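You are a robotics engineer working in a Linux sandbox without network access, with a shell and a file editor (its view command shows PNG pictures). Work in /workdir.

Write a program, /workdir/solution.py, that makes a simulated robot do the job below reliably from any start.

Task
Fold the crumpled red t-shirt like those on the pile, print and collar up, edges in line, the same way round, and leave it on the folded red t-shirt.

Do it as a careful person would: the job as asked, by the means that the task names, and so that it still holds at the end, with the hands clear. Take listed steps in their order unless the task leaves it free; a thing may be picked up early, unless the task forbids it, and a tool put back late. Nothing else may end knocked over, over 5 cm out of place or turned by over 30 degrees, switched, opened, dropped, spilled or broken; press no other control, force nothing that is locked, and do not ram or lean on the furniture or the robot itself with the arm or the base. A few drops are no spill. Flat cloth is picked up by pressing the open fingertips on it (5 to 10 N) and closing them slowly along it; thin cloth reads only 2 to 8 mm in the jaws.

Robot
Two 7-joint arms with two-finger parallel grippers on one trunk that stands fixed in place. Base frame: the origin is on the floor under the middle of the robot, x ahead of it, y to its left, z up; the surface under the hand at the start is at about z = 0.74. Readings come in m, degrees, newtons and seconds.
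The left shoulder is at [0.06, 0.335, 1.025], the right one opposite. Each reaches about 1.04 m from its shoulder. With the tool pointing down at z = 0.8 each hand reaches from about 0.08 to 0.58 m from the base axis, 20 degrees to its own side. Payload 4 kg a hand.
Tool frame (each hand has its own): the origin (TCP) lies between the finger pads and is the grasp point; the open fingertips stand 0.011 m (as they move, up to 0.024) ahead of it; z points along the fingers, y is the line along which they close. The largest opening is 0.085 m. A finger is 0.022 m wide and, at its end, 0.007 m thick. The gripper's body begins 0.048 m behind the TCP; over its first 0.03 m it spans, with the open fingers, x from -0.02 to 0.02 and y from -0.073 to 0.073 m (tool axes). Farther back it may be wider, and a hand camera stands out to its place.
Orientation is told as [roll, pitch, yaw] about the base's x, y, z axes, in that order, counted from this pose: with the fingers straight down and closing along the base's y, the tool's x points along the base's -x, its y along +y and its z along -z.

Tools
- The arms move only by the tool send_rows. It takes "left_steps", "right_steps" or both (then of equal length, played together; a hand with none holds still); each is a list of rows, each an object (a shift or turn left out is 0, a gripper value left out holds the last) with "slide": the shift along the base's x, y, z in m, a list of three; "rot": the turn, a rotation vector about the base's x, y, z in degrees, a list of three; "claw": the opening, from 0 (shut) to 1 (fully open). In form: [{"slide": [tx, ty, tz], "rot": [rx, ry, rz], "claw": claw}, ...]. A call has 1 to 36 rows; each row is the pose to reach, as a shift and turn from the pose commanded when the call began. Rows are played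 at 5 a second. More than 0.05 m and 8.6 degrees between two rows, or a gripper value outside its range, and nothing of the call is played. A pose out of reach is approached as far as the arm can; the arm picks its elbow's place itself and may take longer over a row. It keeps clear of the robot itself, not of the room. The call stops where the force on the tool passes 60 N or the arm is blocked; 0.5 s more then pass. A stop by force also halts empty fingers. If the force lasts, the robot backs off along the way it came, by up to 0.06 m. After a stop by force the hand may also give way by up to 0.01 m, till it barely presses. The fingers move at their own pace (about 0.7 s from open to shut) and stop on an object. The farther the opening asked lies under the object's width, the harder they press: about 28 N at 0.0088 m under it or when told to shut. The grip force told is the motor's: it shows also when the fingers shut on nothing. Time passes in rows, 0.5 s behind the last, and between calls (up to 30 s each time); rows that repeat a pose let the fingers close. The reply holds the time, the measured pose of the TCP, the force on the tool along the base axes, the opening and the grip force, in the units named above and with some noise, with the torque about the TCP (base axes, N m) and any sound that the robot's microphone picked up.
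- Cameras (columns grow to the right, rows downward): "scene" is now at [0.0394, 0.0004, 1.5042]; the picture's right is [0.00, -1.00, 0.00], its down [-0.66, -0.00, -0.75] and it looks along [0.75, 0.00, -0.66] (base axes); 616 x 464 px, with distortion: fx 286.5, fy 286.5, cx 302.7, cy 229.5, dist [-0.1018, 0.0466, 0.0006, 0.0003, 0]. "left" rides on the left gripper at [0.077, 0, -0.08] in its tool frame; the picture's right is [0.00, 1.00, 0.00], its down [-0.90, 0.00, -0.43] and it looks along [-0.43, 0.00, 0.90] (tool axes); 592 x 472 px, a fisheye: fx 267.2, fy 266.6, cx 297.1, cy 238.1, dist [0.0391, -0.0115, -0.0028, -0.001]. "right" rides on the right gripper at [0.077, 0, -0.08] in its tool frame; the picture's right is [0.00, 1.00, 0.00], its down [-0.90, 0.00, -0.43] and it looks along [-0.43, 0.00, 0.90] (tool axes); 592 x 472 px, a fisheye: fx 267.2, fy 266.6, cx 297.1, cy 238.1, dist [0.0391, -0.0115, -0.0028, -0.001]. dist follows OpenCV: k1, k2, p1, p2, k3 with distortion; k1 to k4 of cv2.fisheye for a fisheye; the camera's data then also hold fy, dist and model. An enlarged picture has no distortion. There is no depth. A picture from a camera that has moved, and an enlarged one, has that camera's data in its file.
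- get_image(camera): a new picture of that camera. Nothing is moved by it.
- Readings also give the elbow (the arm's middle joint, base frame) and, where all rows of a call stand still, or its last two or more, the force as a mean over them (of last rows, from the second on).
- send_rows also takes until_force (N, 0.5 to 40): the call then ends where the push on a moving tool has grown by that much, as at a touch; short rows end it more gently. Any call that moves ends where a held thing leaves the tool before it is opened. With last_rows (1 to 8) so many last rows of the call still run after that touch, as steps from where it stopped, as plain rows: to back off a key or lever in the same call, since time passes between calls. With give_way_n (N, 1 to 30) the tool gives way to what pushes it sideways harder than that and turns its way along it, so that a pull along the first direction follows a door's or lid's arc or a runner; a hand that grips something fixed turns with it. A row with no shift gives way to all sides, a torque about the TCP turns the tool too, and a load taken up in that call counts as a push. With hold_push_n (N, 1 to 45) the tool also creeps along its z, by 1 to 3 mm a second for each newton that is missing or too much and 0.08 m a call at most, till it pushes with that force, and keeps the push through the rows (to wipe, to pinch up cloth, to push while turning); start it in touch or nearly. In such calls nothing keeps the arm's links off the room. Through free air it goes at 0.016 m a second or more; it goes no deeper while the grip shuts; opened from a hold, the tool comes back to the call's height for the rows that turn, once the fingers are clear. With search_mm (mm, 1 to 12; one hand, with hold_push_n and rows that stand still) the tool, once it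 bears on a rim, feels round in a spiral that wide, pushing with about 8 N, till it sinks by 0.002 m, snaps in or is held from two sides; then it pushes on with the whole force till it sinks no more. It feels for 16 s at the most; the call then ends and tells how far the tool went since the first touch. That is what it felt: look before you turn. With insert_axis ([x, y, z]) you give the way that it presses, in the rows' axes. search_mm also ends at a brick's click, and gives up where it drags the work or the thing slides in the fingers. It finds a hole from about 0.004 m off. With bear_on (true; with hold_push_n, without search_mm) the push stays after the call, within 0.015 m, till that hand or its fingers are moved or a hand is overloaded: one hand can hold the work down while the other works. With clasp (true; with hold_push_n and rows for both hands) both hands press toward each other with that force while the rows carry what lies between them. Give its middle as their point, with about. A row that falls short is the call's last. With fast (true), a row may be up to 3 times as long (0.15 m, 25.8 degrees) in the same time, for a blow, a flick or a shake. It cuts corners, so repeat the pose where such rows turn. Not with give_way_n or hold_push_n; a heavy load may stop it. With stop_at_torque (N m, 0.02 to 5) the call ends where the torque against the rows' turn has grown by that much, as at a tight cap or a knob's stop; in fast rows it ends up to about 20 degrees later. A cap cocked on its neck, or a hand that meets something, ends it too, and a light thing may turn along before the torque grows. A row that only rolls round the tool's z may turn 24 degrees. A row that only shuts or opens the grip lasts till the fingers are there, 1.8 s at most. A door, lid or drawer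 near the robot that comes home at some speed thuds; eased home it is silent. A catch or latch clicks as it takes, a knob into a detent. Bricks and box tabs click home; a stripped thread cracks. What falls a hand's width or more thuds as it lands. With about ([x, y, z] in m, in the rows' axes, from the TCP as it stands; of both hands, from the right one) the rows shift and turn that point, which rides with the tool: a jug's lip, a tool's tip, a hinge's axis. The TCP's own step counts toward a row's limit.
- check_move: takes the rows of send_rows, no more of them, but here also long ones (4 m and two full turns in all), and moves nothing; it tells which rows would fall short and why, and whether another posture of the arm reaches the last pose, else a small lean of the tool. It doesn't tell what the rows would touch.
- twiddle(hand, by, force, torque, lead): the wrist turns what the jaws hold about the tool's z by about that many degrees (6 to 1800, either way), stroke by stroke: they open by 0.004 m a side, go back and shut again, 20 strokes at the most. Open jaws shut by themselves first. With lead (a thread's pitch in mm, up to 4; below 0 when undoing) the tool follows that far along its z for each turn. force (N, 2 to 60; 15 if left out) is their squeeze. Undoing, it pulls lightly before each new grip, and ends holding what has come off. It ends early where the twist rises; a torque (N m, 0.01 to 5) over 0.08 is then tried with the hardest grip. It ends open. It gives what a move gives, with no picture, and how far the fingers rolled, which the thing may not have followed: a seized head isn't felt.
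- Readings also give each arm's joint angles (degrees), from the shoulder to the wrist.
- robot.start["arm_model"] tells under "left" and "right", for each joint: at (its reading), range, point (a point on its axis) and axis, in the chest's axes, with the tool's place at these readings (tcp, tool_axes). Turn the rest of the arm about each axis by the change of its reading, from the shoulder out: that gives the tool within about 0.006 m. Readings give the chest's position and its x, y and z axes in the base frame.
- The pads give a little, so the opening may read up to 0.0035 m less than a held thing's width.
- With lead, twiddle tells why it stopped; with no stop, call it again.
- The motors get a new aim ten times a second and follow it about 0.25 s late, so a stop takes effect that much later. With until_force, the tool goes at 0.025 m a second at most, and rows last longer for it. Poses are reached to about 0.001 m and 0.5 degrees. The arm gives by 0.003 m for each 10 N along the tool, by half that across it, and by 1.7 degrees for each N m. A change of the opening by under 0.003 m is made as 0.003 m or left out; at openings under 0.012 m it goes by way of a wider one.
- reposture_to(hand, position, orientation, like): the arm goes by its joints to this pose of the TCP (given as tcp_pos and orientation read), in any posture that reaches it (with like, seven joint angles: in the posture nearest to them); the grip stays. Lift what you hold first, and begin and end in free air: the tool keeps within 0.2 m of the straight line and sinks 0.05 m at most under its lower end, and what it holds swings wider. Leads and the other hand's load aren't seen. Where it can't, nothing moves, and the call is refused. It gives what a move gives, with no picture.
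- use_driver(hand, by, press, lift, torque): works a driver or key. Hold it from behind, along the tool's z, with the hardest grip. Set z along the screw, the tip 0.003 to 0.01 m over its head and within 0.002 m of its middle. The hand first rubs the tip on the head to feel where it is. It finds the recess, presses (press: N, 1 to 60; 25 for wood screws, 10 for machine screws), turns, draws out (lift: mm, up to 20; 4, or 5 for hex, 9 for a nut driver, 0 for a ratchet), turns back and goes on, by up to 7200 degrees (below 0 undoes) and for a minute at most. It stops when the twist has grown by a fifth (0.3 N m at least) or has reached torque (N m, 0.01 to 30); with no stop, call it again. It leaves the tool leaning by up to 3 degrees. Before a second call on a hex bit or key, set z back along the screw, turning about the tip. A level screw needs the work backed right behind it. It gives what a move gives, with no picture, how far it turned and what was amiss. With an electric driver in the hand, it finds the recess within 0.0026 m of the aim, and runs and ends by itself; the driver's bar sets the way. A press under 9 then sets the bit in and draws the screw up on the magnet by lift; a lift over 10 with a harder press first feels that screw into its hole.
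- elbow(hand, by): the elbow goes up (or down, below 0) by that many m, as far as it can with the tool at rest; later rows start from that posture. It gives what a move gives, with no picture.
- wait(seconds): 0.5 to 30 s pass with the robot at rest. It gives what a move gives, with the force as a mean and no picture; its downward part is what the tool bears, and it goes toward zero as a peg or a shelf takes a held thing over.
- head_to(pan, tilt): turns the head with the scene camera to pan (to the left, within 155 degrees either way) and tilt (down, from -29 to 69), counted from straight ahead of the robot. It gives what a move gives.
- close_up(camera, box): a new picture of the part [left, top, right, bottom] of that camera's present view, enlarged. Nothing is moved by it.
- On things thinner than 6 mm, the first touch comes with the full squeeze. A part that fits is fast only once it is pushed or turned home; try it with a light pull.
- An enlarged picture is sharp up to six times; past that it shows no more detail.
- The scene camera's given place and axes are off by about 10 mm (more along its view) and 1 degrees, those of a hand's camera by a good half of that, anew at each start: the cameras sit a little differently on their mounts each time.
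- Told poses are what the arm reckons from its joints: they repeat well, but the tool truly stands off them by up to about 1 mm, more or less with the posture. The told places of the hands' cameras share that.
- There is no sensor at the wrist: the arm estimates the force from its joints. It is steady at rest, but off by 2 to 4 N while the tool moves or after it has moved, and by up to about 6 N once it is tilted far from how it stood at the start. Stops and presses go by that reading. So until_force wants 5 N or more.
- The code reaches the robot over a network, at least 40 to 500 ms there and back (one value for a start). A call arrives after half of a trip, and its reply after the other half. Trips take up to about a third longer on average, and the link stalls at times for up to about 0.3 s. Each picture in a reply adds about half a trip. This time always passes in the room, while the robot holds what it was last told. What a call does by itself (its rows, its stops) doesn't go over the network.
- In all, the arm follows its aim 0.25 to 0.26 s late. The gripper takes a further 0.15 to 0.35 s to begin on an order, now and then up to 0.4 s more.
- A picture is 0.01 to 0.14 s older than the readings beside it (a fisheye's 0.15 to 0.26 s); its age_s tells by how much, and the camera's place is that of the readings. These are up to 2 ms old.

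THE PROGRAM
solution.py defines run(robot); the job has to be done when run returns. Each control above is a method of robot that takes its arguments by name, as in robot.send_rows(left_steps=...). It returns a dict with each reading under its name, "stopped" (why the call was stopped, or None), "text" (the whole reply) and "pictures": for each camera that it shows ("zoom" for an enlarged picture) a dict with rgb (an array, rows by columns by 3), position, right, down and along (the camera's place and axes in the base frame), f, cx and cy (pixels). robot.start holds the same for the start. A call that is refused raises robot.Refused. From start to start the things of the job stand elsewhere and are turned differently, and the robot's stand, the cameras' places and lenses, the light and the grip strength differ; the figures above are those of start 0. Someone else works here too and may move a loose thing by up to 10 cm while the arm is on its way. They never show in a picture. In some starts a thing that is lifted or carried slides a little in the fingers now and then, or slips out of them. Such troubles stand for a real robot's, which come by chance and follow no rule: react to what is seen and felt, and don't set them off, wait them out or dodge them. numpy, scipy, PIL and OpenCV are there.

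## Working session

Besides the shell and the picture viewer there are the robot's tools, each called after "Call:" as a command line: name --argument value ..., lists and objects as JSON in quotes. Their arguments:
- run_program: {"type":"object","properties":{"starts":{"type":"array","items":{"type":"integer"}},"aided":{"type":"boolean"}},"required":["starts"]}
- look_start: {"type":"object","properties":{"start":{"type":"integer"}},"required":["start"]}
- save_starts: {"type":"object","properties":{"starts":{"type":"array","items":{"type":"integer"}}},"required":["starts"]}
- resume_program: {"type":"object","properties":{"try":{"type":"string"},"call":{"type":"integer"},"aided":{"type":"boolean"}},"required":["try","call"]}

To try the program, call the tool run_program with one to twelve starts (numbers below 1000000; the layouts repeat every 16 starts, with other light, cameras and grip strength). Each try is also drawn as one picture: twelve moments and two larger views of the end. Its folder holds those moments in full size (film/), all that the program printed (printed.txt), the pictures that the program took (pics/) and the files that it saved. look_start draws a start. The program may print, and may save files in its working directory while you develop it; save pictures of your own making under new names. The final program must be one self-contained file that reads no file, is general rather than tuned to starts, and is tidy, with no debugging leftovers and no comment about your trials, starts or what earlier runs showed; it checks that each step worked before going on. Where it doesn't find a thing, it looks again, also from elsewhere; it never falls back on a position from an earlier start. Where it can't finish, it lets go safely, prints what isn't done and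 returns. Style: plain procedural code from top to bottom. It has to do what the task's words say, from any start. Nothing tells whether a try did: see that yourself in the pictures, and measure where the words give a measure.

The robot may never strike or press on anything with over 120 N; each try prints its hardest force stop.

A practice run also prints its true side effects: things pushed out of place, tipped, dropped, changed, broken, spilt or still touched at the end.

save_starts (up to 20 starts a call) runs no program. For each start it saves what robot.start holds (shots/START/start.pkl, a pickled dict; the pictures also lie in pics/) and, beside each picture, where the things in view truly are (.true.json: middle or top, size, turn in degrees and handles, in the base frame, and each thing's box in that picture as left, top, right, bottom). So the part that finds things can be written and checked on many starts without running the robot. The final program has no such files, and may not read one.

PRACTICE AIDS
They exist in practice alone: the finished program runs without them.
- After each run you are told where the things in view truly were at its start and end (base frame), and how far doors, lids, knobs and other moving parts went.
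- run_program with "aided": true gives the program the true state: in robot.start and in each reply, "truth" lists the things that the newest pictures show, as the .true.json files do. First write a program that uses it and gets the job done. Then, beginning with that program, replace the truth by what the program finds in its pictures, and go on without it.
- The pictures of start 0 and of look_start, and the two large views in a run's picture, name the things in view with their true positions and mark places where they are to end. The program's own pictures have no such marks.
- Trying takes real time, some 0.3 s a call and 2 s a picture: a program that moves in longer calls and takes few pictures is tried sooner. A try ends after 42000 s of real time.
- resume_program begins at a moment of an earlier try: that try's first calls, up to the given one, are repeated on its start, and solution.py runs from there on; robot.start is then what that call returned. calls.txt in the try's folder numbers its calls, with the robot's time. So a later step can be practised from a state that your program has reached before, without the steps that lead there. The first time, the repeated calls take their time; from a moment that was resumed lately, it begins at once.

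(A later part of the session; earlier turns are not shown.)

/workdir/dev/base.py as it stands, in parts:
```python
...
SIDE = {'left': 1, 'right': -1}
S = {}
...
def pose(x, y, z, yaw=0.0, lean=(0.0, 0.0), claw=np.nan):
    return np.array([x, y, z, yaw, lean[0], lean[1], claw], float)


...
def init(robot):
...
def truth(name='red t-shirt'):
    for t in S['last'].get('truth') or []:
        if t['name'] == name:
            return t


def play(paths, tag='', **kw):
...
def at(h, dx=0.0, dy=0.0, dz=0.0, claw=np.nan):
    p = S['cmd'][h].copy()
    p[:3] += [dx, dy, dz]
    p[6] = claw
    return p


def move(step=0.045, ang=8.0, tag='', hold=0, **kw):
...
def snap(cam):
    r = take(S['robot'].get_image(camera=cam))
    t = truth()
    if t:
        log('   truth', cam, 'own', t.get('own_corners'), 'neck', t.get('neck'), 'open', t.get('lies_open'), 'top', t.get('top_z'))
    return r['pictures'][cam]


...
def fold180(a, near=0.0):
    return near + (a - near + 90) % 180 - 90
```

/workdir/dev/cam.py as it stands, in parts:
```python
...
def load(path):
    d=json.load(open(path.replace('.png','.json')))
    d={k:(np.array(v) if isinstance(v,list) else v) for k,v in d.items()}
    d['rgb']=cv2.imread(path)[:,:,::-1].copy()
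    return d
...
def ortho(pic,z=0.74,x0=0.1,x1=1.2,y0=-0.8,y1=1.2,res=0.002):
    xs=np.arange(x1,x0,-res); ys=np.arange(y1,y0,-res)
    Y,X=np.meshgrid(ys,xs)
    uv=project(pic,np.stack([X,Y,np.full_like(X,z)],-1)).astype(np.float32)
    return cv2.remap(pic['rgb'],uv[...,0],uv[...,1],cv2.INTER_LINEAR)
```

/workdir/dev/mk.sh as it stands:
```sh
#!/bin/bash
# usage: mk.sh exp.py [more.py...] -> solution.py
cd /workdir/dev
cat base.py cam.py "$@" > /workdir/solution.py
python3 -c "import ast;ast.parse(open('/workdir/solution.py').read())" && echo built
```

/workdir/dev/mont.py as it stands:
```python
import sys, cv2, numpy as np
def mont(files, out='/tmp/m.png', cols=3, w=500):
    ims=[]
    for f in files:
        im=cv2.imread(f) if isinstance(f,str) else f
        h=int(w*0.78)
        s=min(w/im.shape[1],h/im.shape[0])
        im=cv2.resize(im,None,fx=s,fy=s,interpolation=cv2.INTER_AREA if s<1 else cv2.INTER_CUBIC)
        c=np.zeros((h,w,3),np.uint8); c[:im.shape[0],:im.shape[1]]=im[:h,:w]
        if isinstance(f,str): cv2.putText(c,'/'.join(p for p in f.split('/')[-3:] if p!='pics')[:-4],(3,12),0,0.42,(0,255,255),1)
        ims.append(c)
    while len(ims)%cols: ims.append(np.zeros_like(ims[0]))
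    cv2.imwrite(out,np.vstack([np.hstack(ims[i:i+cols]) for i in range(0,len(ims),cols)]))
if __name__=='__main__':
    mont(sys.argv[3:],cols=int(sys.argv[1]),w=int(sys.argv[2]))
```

View /tmp/m.png

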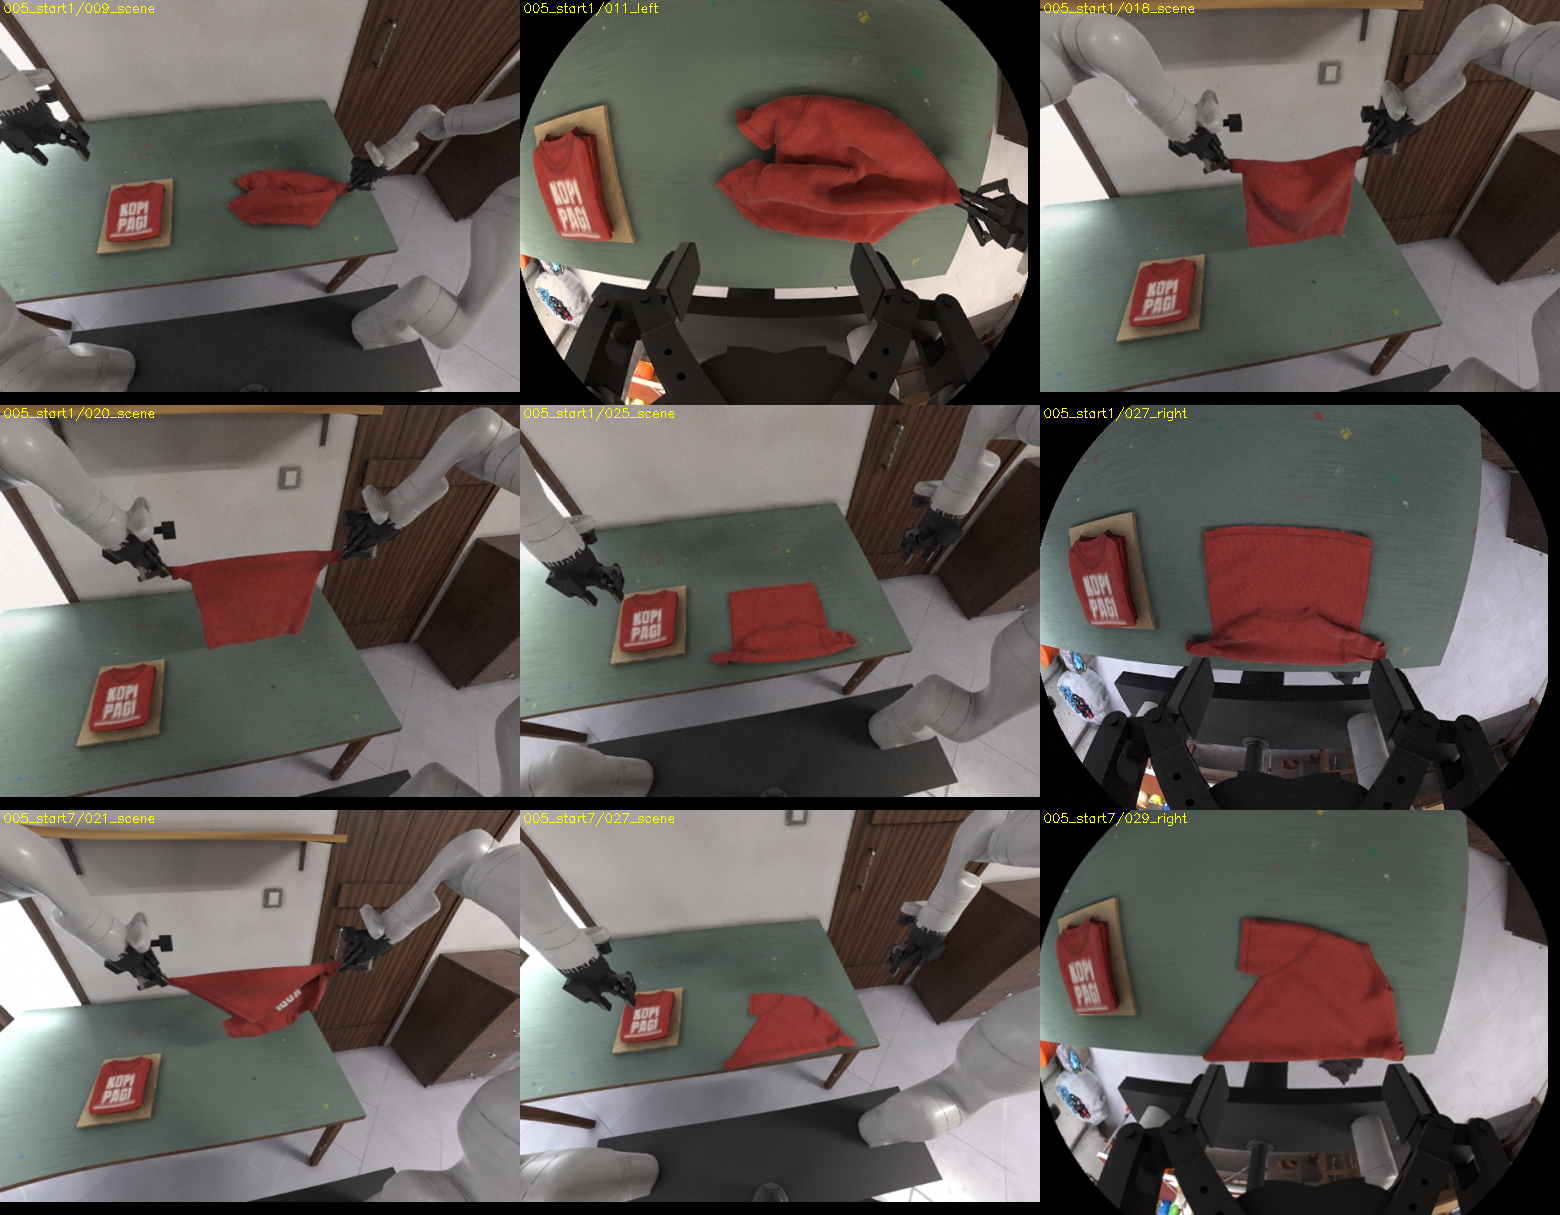

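```bash
cd /workdir/dev; for s in 7 4 2 12 5; do echo == $s; grep -A1 -E "^\[pinch" ../runs/005_start$s/log.txt | cut -c1-150 | grep -v '^--'; grep -h '!' ../runs/005_start$s/log.txt | cut -c1-200; done; python3 mont.py 3 520 ../runs/005_start{7,12,5,4,2}/pics/011_left.png $(ls ../runs/005_start4/pics/*.png | tail -1) $(ls ../runs/005_start2/pics/*.png | tail -1) $(ls ../runs/005_start12/pics/*.png | tail -1) $(ls ../runs/005_start5/pics/*.png | tail -1)
```

```text
== 7
[pinch] t=13.9 real=90 stop=
     r 0.469 -0.399 0.768 60 -0 0 F=[0.5, 0.4, 2.8] w=0.0047 g=6 q=[3, 39, 19, 112, -24, 31, 92]
[pinch] t=37.2 real=368 stop=
     l 0.524 0.001 0.767 -93 -0 0 F=[0.7, 1.4, -1.1] w=0.0047 g=6 q=[35, 52, 0, 78, 0, 49, 57]
== 4
[pinch] t=13.7 real=131 stop=
     r 0.696 -0.274 0.770 -9 0 -0 F=[-0.1, 0.6, 4.5] w=0.0076 g=11 q=[21, 64, 41, 60, -39, 67, 7]
[pinch] t=37.9 real=497 stop=
     l 0.487 -0.130 0.768 -87 -0 -0 F=[-0.9, -0.5, 3.3] w=0.0061 g=9 q=[43, 59, -8, 62, 8, 58, 35]
== 2
[pinch] t=12.9 real=127 stop=
     r 0.638 -0.325 0.770 7 0 0 F=[-0.6, -0.2, 5.4] w=0.0084 g=9 q=[23, 59, 47, 78, -46, 61, 38]
[pinch] t=35.6 real=444 stop=
     l 0.492 -0.117 0.767 -88 -0 0 F=[1.0, -1.1, 1.0] w=0.0059 g=4 q=[36, 60, -21, 63, 21, 59, 29]
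== 12
[pinch] t=12.4 real=104 stop=
     r 0.416 -0.346 0.768 50 0 0 F=[-0.4, -1.0, 4.0] w=0.0060 g=6 q=[-6, 35, -5, 123, 7, 21, 45]
[pinch] t=30.6 real=358 stop=
     l 0.593 -0.033 0.768 -103 0 -0 F=[-1.3, 0.9, 2.8] w=0.0044 g=32 q=[27, 62, -15, 57, 15, 62, 60]
== 5
[pinch] t=12.3 real=98 stop=
     r 0.480 -0.264 0.768 62 0 0 F=[-1.0, 0.3, 4.0] w=0.0053 g=5 q=[21, 40, 19, 111, -24, 32, 75]
[pinch] t=40.1 real=446 stop=
     l 0.471 -0.012 0.767 -86 0 -0 F=[0.5, 1.2, -0.4] w=0.0035 g=4 q=[12, 61, -52, 86, 53, 60, 7][ WARN:0@0.012] global loadsave.cpp:275 findDecoder imread_('../runs/005_start7/pics/011_left.png'): can't open/read file: check file path/integrity
Traceback (most recent call last):
  File "/workdir/dev/mont.py", line 15, in <module>
    mont(sys.argv[3:],cols=int(sys.argv[1]),w=int(sys.argv[2]))
    ~~~~^^^^^^^^^^^^^^^^^^^^^^^^^^^^^^^^^^^^^^^^^^^^^^^^^^^^^^^
  File "/workdir/dev/mont.py", line 7, in mont
    s=min(w/im.shape[1],h/im.shape[0])
            ^^^^^^^^
AttributeError: 'NoneType' object has no attribute 'shape'
```

View /tmp/m.png

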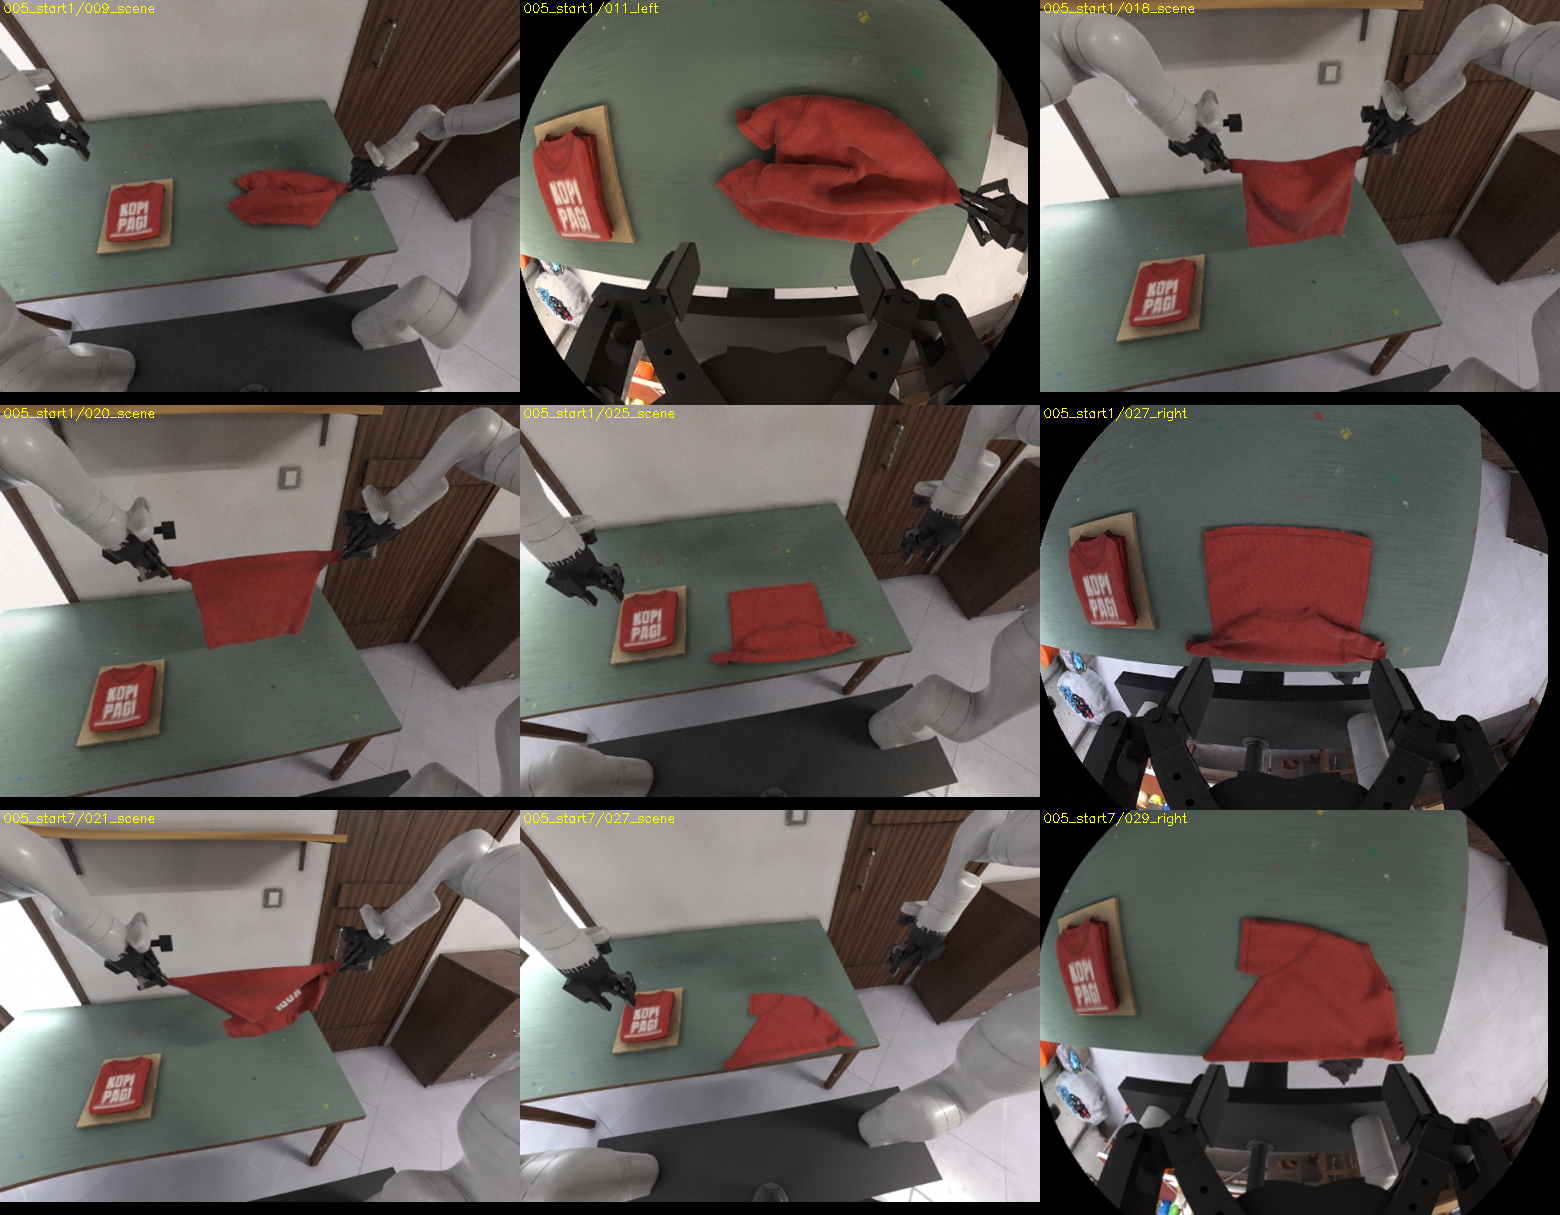

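```bash
cd /workdir/dev; L=""; for s in 7 12 5 4 2; do L="$L $(ls ../runs/005_start$s/pics/*left.png | tail -1)"; done; python3 mont.py 4 400 $L $(ls ../runs/005_start4/pics/*.png | tail -1) $(ls ../runs/005_start2/pics/*.png | tail -1) $(ls ../runs/005_start12/pics/*.png | tail -1)
```

```text
(no output)
```

View /tmp/m.png

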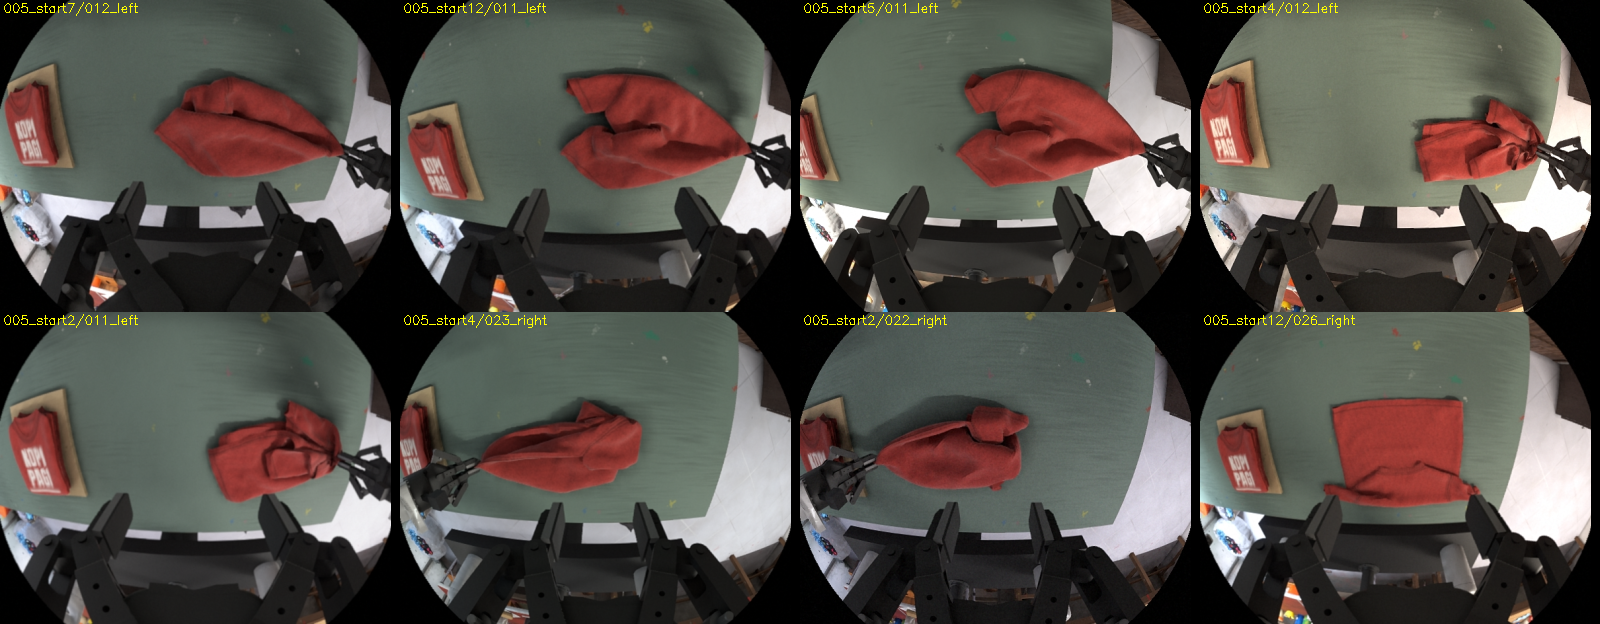

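```bash
cd /workdir/dev; python3 -c "
from cam import *
import glob
ims=[]
for s in (7,12):
    f=sorted(glob.glob(f'../runs/005_start{s}/pics/*right.png'))[-1]
    im=ortho(load(f),0.745,0.25,0.72,-0.42,0.18,0.001)[:,:,::-1].copy()
    for k in range(0,600,50):
        cv2.line(im,(k,0),(k,8),(255,255,255)); cv2.line(im,(0,k),(8,k),(255,255,255))
    ims.append(im)
f='../runs/004_start1/pics/002_left.png'
im=ortho(load(f),0.794,0.28,0.75,0.17,0.47,0.001)[:,:,::-1].copy()
ims.append(im)
h=min(i.shape[0] for i in ims)
cv2.imwrite('/tmp/m.png',np.hstack([i[:h] for i in ims]))
"
```

```text
(no output)
```

View /tmp/m.png

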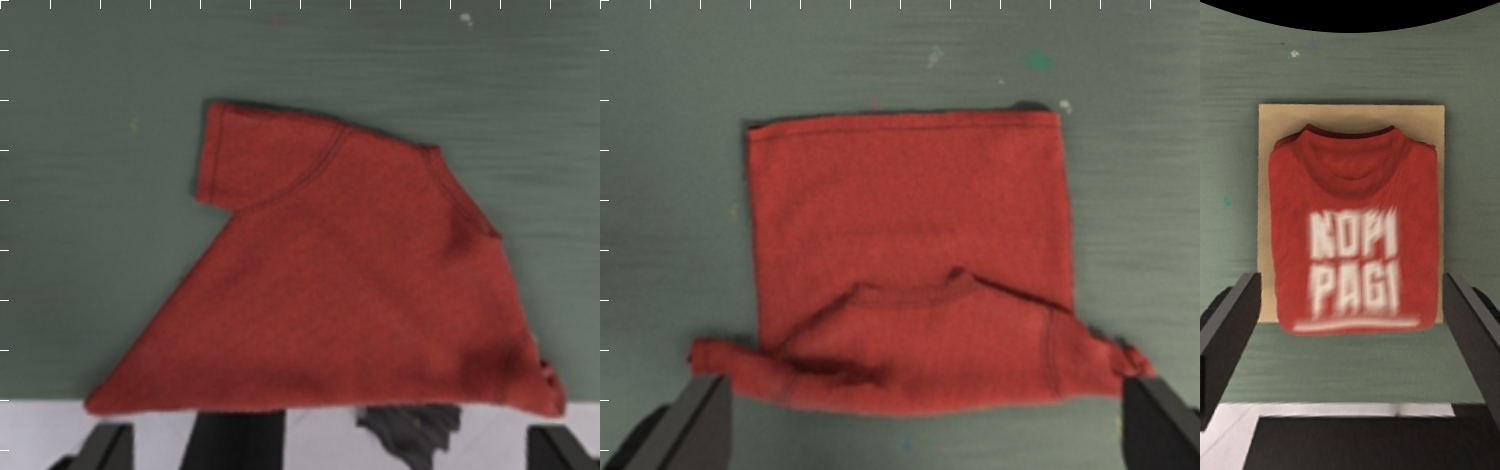

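```bash
cd /workdir/dev && cat > prim.py <<'EOF'
TABLE = 0.74
LIFT = 0.0
OTHER = {'left': 'right', 'right': 'left'}


def unit(v):
    return np.asarray(v, float) / np.linalg.norm(v)


def heading(v):
    return np.degrees(np.arctan2(v[1], v[0]))


def tip_ahead(claw):
    return np.interp(claw, [0, 0.3, 0.6, 1.0], [0.0245, 0.024, 0.0205, 0.011])


def tool_axis(lean):
    a = np.radians(np.hypot(*lean))
    return np.r_[np.sin(a) * np.array(lean) / max(np.hypot(*lean), 1e-9), -np.cos(a)]


def tips(p, yaw, lean=(0, 0), claw=0.0, keep=False):
    tcp = np.array(p, float) + [0, 0, LIFT] - tool_axis(lean) * tip_ahead(claw)
    return pose(*tcp, yaw, lean, np.nan if keep else claw)


def reach_lean(h, p, along=None, base=(0, 0)):
    """Least lean that brings the wrist within reach."""
    sh = np.array([0.06, 0.335 * SIDE[h], 1.025])
    out = unit((np.array(p) - sh)[:2])
    if along is not None:
        out = np.array(along) * np.sign(np.dot(along, out))
    for a in sorted(range(-40, 81), key=abs):
        lean = np.array(base) + out * a
        z = tool_axis(lean)
        wrist = np.array(p) + [0, 0, LIFT] - 0.334 * z
        d = np.linalg.norm(wrist - sh)
        if not 0.30 < d < 0.705:
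            continue
        bend = np.degrees(np.arccos((d * d + 0.314 ** 2 - 0.421 ** 2) / (2 * d * 0.314)))
        if np.degrees(np.arccos(z @ unit(wrist - sh))) - bend < 100:
            return lean
    return np.array(base) + out * 70


def best_yaw(h, p, closing, prefer=None):
    az = heading(np.array(p[:2]) - [0.06, 0.335 * SIDE[h]])
    return fold180(heading(closing) + 90, az if prefer is None else prefer)


def pinch(grips, claw=0.42, press=0.0):
    """grips: hand -> (p3, yaw, lean)"""
    def P(g, c, dz):
        side = abs(tool_axis(g[2])[:2] @ [np.cos(np.radians(g[1])), np.sin(np.radians(g[1]))]) * 0.011
        return tips(np.array(g[0]) + [0, 0, dz + side - press], g[1], g[2], c)
    move(**{h: [P(g, claw, 0.06)] for h, g in grips.items()}, tag='above', fast=True, step=0.1, ang=20)
    paths = {h: [P(g, claw, 0.03), P(g, claw, 0.012), P(g, claw, 0.004), P(g, claw, 0.001), P(g, claw * 0.75, 0), P(g, claw * 0.45, 0.0005), P(g, 0, 0), P(g, 0, 0.0007), P(g, 0, 0.0014), P(g, 0, 0.002)] for h, g in grips.items()}
    play(paths, tag='pinch')


def carry(ways, yaws=None, leans=None, **kw):
    """ways: hand -> list of fingertip points."""
    rows = {}
    for h, pts in ways.items():
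        y0, l0 = S['cmd'][h][3], S['cmd'][h][4:6]
        rows[h] = []
        for i, p in enumerate(pts):
            f = (i + 1) / len(pts)
            yaw = y0 if not yaws else y0 + (yaws[h] - y0) * f
            base = (0, 0) if not leans else np.array(leans[h][i] if np.ndim(leans[h]) == 2 else np.array(leans[h]) * f)
            rows[h].append(tips(p, yaw, reach_lean(h, p, base=base), keep=True))
    return move(**rows, **kw)


def release(sweeps, claw=0.35, rise=0.09):
    rows = {}
    for h, d in sweeps.items():
        d = np.array(d, float)
        rows[h] = [at(h, *(d * f), dz, claw) for f, dz in ((0.02, 0.0), (0.06, 0.0), (0.12, 0.0), (0.3, 0.0), (0.6, 0.0), (1.0, 0.002), (1.15, 0.02), (1.15, 0.055), (1.15, rise))]
    play(rows, tag='release')


def park(hands=('left', 'right')):
    move(**{h: pose(0.42, 0.42 * SIDE[h], 1.05, fold180(S['cmd'][h][3]), claw=0.42) for h in hands}, tag='park', fast=True, step=0.12, ang=22)


def overhead(h, x, y, z=1.08):
    p = np.array([x, y, z - 0.02])
    move(**{h: tips(p, 0, reach_lean(h, p), 1.0)}, tag='look', fast=True, step=0.12, ang=22, hold=1)
    return snap(h)


def side_fold(hem, sleeve, line_p, inward, V):
    """hem, sleeve: grasp points (2D); fold line through line_p, inward normal."""
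    near, far = sorted([hem, sleeve], key=lambda p: p[0])
    own = 'left' if inward[1] < 0 else 'right'
    pts = {own: far, OTHER[own]: near}
    grips, ways = {}, {}
    for h, p in pts.items():
        p3 = np.r_[p, TABLE + 0.001]
        closing = inward if V['side'] == 'perp' else np.array([-inward[1], inward[0]])
        grips[h] = (p3, best_yaw(h, p, closing), reach_lean(h, p3, along=[-closing[1], closing[0]]))
        r = (line_p - p) @ inward
        ways[h] = [np.r_[p + inward * (r - np.cos(a) * r - V['short'] * a / np.pi), TABLE + 0.002 + np.sin(a) * r * V['arc'] + V['zend'] * a / np.pi] for a in np.linspace(0, np.pi, 9)[1:]]
    pinch(grips, V['claw'])
    carry(ways, leans={h: -inward * V['roll'] for h in ways}, tag='fold', ang=8.4)
    release({h: inward * V['sweep'] for h in ways})
EOF
cat > e4.py <<'EOF'
def run(robot):
    global LIFT
    LIFT = 0.10
    init(robot)
    pile = truth('red pile')['top']
    edge = pile[0] - 0.25
    yc = min(-0.05, pile[1] - 0.42)
    x0 = max(edge + 0.03, 0.33)
    V = dict(side='perp', short=0.0, arc=0.8, zend=0.012, claw=0.42, roll=30, sweep=0.04)
    move(left=pose(0.42, 0.42, 1.05, 0), right=pose(0.42, -0.42, 1.05, 0), fast=True, step=0.12, ang=22)
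    for s in (-1, 1):
        side_fold(np.array([x0 + 0.012, yc + s * 0.14]), np.array([x0 + 0.31, yc + s * 0.225]), np.array([0, yc + s * 0.09]), np.array([0, -s * 1.0]), V)
        snap('scene')
        park()
EOF
./mk.sh prim.py e4.py
```

```text
built
```

Call:
run_program --starts '[0,2,5]' --aided true

```text
start 0: the program crashed; ended at 5 s after 3 calls; force stops 0; side effects: none; picture: runs/006_start0/film.png
truly, at the start (base frame, m): red pile top [0.666, 0.37, 0.794], turned -90.0 degrees; red t-shirt middle [0.627, -0.26, 0.766], its own corners (two of the hem, then the upper outer ends) [[0.62, -0.277, 0.741], [0.679, -0.247, 0.741], [0.717, -0.228, 0.745], [0.55, -0.321, 0.741]], the middle of its top edge [0.742, -0.267, 0.741], 24% lying open; folded red t-shirt middle [0.661, 0.365, 0.783], turned -89.0 degrees
truly, at the end (base frame, m): red pile top [0.666, 0.37, 0.794], turned -90.0 degrees; red t-shirt middle [0.627, -0.26, 0.766], its own corners (two of the hem, then the upper outer ends) [[0.62, -0.277, 0.741], [0.679, -0.247, 0.741], [0.717, -0.228, 0.745], [0.55, -0.321, 0.741]], the middle of its top edge [0.742, -0.267, 0.741], 24% lying open
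Traceback (most recent call last):
  File "solution.py", line 299, in run
    side_fold(np.array([x0 + 0.012, yc + s * 0.14]), np.array([x0 + 0.31, yc + s * 0.225]), np.array([0, yc + s * 0.09]), np.array([0, -s * 1.0]), V)
    ~~~~~~~~~^^^^^^^^^^^^^^^^^^^^^^^^^^^^^^^^^^^^^^^^^^^^^^^^^^^^^^^^^^^^^^^^^^^^^^^^^^^^^^^^^^^^^^^^^^^^^^^^^^^^^^^^^^^^^^^^^^^^^^^^^^^^^^^^^^^^^^^^
  File "solution.py", line 285, in side_fold
    pinch(grips, V['claw'])
    ~~~~~^^^^^^^^^^^^^^^^^^
  File "solution.py", line 238, in pinch
    play(paths, tag='pinch')
    ~~~~^^^^^^^^^^^^^^^^^^^^
  File "solution.py", line 85, in play
    reply = take(S['robot'].send_rows(**args, **kw))
                 ~~~~~~~~~~~~~~~~~~~~^^^^^^^^^^^^^^
Refused: row 1 steps farther than a row can; nothing moved

start 2: the program ran to its end; ended at 44 s after 13 calls; force stops 0; side effects: none; picture: runs/006_start2/film.png
truly, at the start (base frame, m): red pile top [0.516, 0.32, 0.794], turned -90.0 degrees; red t-shirt middle [0.544, -0.339, 0.766], its own corners (two of the hem, then the upper outer ends) [[0.545, -0.358, 0.741], [0.583, -0.303, 0.741], [0.606, -0.268, 0.745], [0.505, -0.43, 0.741]], the middle of its top edge [0.648, -0.29, 0.741], 24% lying open; folded red t-shirt middle [0.511, 0.316, 0.783], turned -89.0 degrees; folded red t-shirt middle [0.521, 0.32, 0.762], turned -91.0 degrees; shirt board middle [0.516, 0.32, 0.746], turned -90.0 degrees
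truly, at the end (base frame, m): red pile top [0.516, 0.32, 0.794], turned -90.0 degrees; red t-shirt middle [0.544, -0.339, 0.766], its own corners (two of the hem, then the upper outer ends) [[0.545, -0.358, 0.741], [0.583, -0.303, 0.741], [0.606, -0.268, 0.745], [0.505, -0.43, 0.741]], the middle of its top edge [0.648, -0.29, 0.741], 24% lying open; folded red t-shirt middle [0.511, 0.316, 0.783], turned -89.0 degrees; folded red t-shirt middle [0.521, 0.32, 0.762], turned -91.0 degrees; shirt board middle [0.516, 0.32, 0.746], turned -90.0 degrees

start 5: the program ran to its end; ended at 48 s after 13 calls; force stops 0; side effects: none; picture: runs/006_start5/film.png
truly, at the start (base frame, m): red pile top [0.516, 0.52, 0.794], turned -90.0 degrees; red t-shirt middle [0.533, -0.163, 0.766], its own corners (two of the hem, then the upper outer ends) [[0.531, -0.182, 0.741], [0.578, -0.135, 0.741], [0.608, -0.104, 0.745], [0.479, -0.246, 0.741]], the middle of its top edge [0.644, -0.134, 0.741], 24% lying open; folded red t-shirt middle [0.511, 0.515, 0.783], turned -89.0 degrees; folded red t-shirt middle [0.521, 0.519, 0.762], turned -91.0 degrees; shirt board middle [0.516, 0.52, 0.746], turned -90.0 degrees
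truly, at the end (base frame, m): red pile top [0.516, 0.52, 0.794], turned -90.0 degrees; red t-shirt middle [0.533, -0.163, 0.766], its own corners (two of the hem, then the upper outer ends) [[0.531, -0.182, 0.741], [0.578, -0.135, 0.741], [0.608, -0.104, 0.745], [0.479, -0.246, 0.741]], the middle of its top edge [0.644, -0.134, 0.741], 24% lying open; folded red t-shirt middle [0.511, 0.515, 0.783], turned -89.0 degrees; folded red t-shirt middle [0.521, 0.519, 0.762], turned -91.0 degrees; shirt board middle [0.516, 0.52, 0.746], turned -90.0 degrees
```

```bash
cd /workdir/dev; cut -c1-170 ../runs/006_start0/log.txt; echo; cut -c1-170 ../runs/006_start2/log.txt | grep -v truth; grep '!' ../runs/006_start5/log.txt
```

```text
[] t=2.8 real=2 stop=
     l 0.420 0.420 1.050 0 -0 -0 F=[0.7, -1.5, 0.9] w=0.0852 g=0 q=[42, 17, 74, 97, -17, 78, 35]
     r 0.420 -0.419 1.050 -0 -0 0 F=[0.5, -2.4, 0.8] w=0.0852 g=0 q=[13, 9, 32, 96, -5, 75, 20]
[above] t=5.1 real=4 stop=
     l 0.454 -0.140 0.934 -0 0 0 F=[0.5, 0.4, -0.1] w=0.0352 g=0 q=[72, 55, 59, 57, -44, 87, -25]
     r 0.755 -0.275 0.923 -0 2 -0 F=[-0.3, -0.9, 0.9] w=0.0355 g=0 q=[9, 62, 25, 26, -22, 91, 1]
     ! left hand out of reach, approached as far as the arm can: row 7 (row 7: the arm would meet the other arm; short by 0.052 m and 0.0 degrees)

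[] t=3.0 real=2 stop=
     l 0.420 0.420 1.050 0 0 0 F=[-0.3, 1.2, 1.5] w=0.0853 g=0 q=[21, 10, 42, 96, -7, 75, 22]
     r 0.420 -0.420 1.050 -0 -0 0 F=[-0.8, 0.6, 0.7] w=0.0853 g=0 q=[8, 9, 26, 96, -4, 75, 19]
[above] t=6.3 real=4 stop=
     l 0.343 -0.240 0.924 -0 0 -0 F=[0.3, 0.8, -0.5] w=0.0359 g=0 q=[70, 51, 19, 49, -14, 80, -55]
     r 0.640 -0.325 0.924 0 0 0 F=[0.0, 0.4, -0.3] w=0.0359 g=0 q=[10, 42, 20, 67, -14, 71, 9]
[pinch] t=10.8 real=8 stop=
     r 0.640 -0.325 0.868 0 0 0 F=[-0.1, 0.5, -0.8] w=0.0000 g=17 q=[11, 46, 21, 72, -16, 64, 11]
     l 0.342 -0.240 0.867 -0 0 0 F=[0.2, -0.2, -0.7] w=0.0000 g=17 q=[71, 54, 19, 55, -16, 73, -54]
[fold] t=15.6 real=13 stop=
     l 0.342 -0.128 0.875 0 -0 -30 F=[1.1, -0.5, 0.0] w=0.0000 g=18 q=[42, 31, -6, 109, -45, 23, -7]
     r 0.637 -0.044 0.875 0 7 -27 F=[1.2, 1.0, 0.7] w=0.0000 g=17 q=[38, 63, 0, 37, 25, 90, -40]
[release] t=19.9 real=16 stop=stopped in row 9 (left hand): the arm was blocked (arm near the other 
     r 0.637 0.002 0.904 -0 7 -26 F=[0.9, 0.0, 1.5] w=0.0300 g=0 q=[38, 74, -35, 11, 58, 108, -39]
     l 0.342 -0.081 0.901 0 0 -30 F=[1.0, 0.2, 1.2] w=0.0300 g=0 q=[36, 25, -7, 114, -45, 26, -4]
     ! left hand out of reach, approached as far as the arm can: row 8 (row 8: the arm would meet the other arm; short by 0.013 m and 0.0 degrees)
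     ! stops so far: 1
[park] t=23.7 real=19 stop=
     l 0.420 0.420 1.049 0 -0 -0 F=[-0.5, 1.3, -0.3] w=0.0359 g=0 q=[3, 9, 21, 96, -3, 75, 18]
     r 0.420 -0.422 1.047 -0 0 0 F=[-0.9, -0.4, -0.9] w=0.0359 g=0 q=[-65, 22, -72, 94, 22, 78, -9]
     ! stops so far: 1
[above] t=26.6 real=21 stop=
     l 0.641 0.126 0.924 0 -0 0 F=[-1.9, 0.1, 0.0] w=0.0359 g=0 q=[25, 47, 14, 56, -10, 76, -13]
     r 0.343 0.039 0.922 -0 0 -0 F=[-0.6, 0.6, -0.2] w=0.0359 g=0 q=[20, 38, -52, 92, 32, 65, -81]
     ! stops so far: 1
[pinch] t=31.1 real=24 stop=
     l 0.640 0.125 0.866 0 -0 0 F=[1.8, 0.0, -0.6] w=0.0000 g=18 q=[25, 50, 13, 61, -11, 68, -12]
     r 0.342 0.039 0.864 -0 -0 -0 F=[-0.5, 0.0, -0.8] w=0.0000 g=18 q=[22, 42, -48, 97, 37, 58, -84]
     ! stops so far: 1
[fold] t=35.1 real=27 stop=
     l 0.629 -0.149 0.875 0 25 10 F=[0.1, -0.1, -2.4] w=0.0000 g=17 q=[56, 65, 24, 36, 2, 71, -48]
     r 0.343 -0.073 0.873 0 -0 30 F=[-2.1, -1.0, -0.5] w=0.0000 g=18 q=[-26, 40, -67, 128, 34, 19, -60]
     ! stops so far: 1
[release] t=38.6 real=30 stop=
     l 0.628 -0.193 0.895 0 25 9 F=[0.7, -0.4, 0.1] w=0.0300 g=0 q=[53, 77, 27, 2, -2, 92, -49]
     r 0.342 -0.120 0.928 -0 -0 30 F=[-2.3, 0.2, -0.5] w=0.0300 g=0 q=[-45, 40, -85, 126, 28, 34, -53]
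     ! left hand out of reach, approached as far as the arm can: row 8 (row 8: joint 4 at its end (1 is at the shoulder); short by 0.036 m and 0.0 degrees)
     ! stops so far: 1
[park] t=44.2 real=34 stop=
     l 0.421 0.420 1.049 0 -0 -0 F=[-0.1, -0.3, -0.9] w=0.0359 g=0 q=[11, 9, 31, 96, -5, 75, 20]
     r 0.420 -0.419 1.049 -0 -0 0 F=[-0.4, 0.3, -0.3] w=0.0359 g=0 q=[-67, 36, -91, 93, 36, 87, -25]
     ! stops so far: 1
     ! left hand out of reach, approached as far as the arm can: row 7 (row 7: the arm would meet the other arm; short by 0.024 m and 0.0 degrees)
     ! left hand out of reach, approached as far as the arm can: row 9 (row 9: the arm would meet the other arm; short by 0.023 m and 0.0 degrees)
     ! right hand out of reach, approached as far as the arm can: row 9 (row 9: joint 4 at its end (1 is at the shoulder); short by 0.035 m and 0.0 degrees)
     ! left hand out of reach, approached as far as the arm can: row 8 (row 8: joint 4 at its end (1 is at the shoulder); short by 0.024 m and 0.0 degrees)
```

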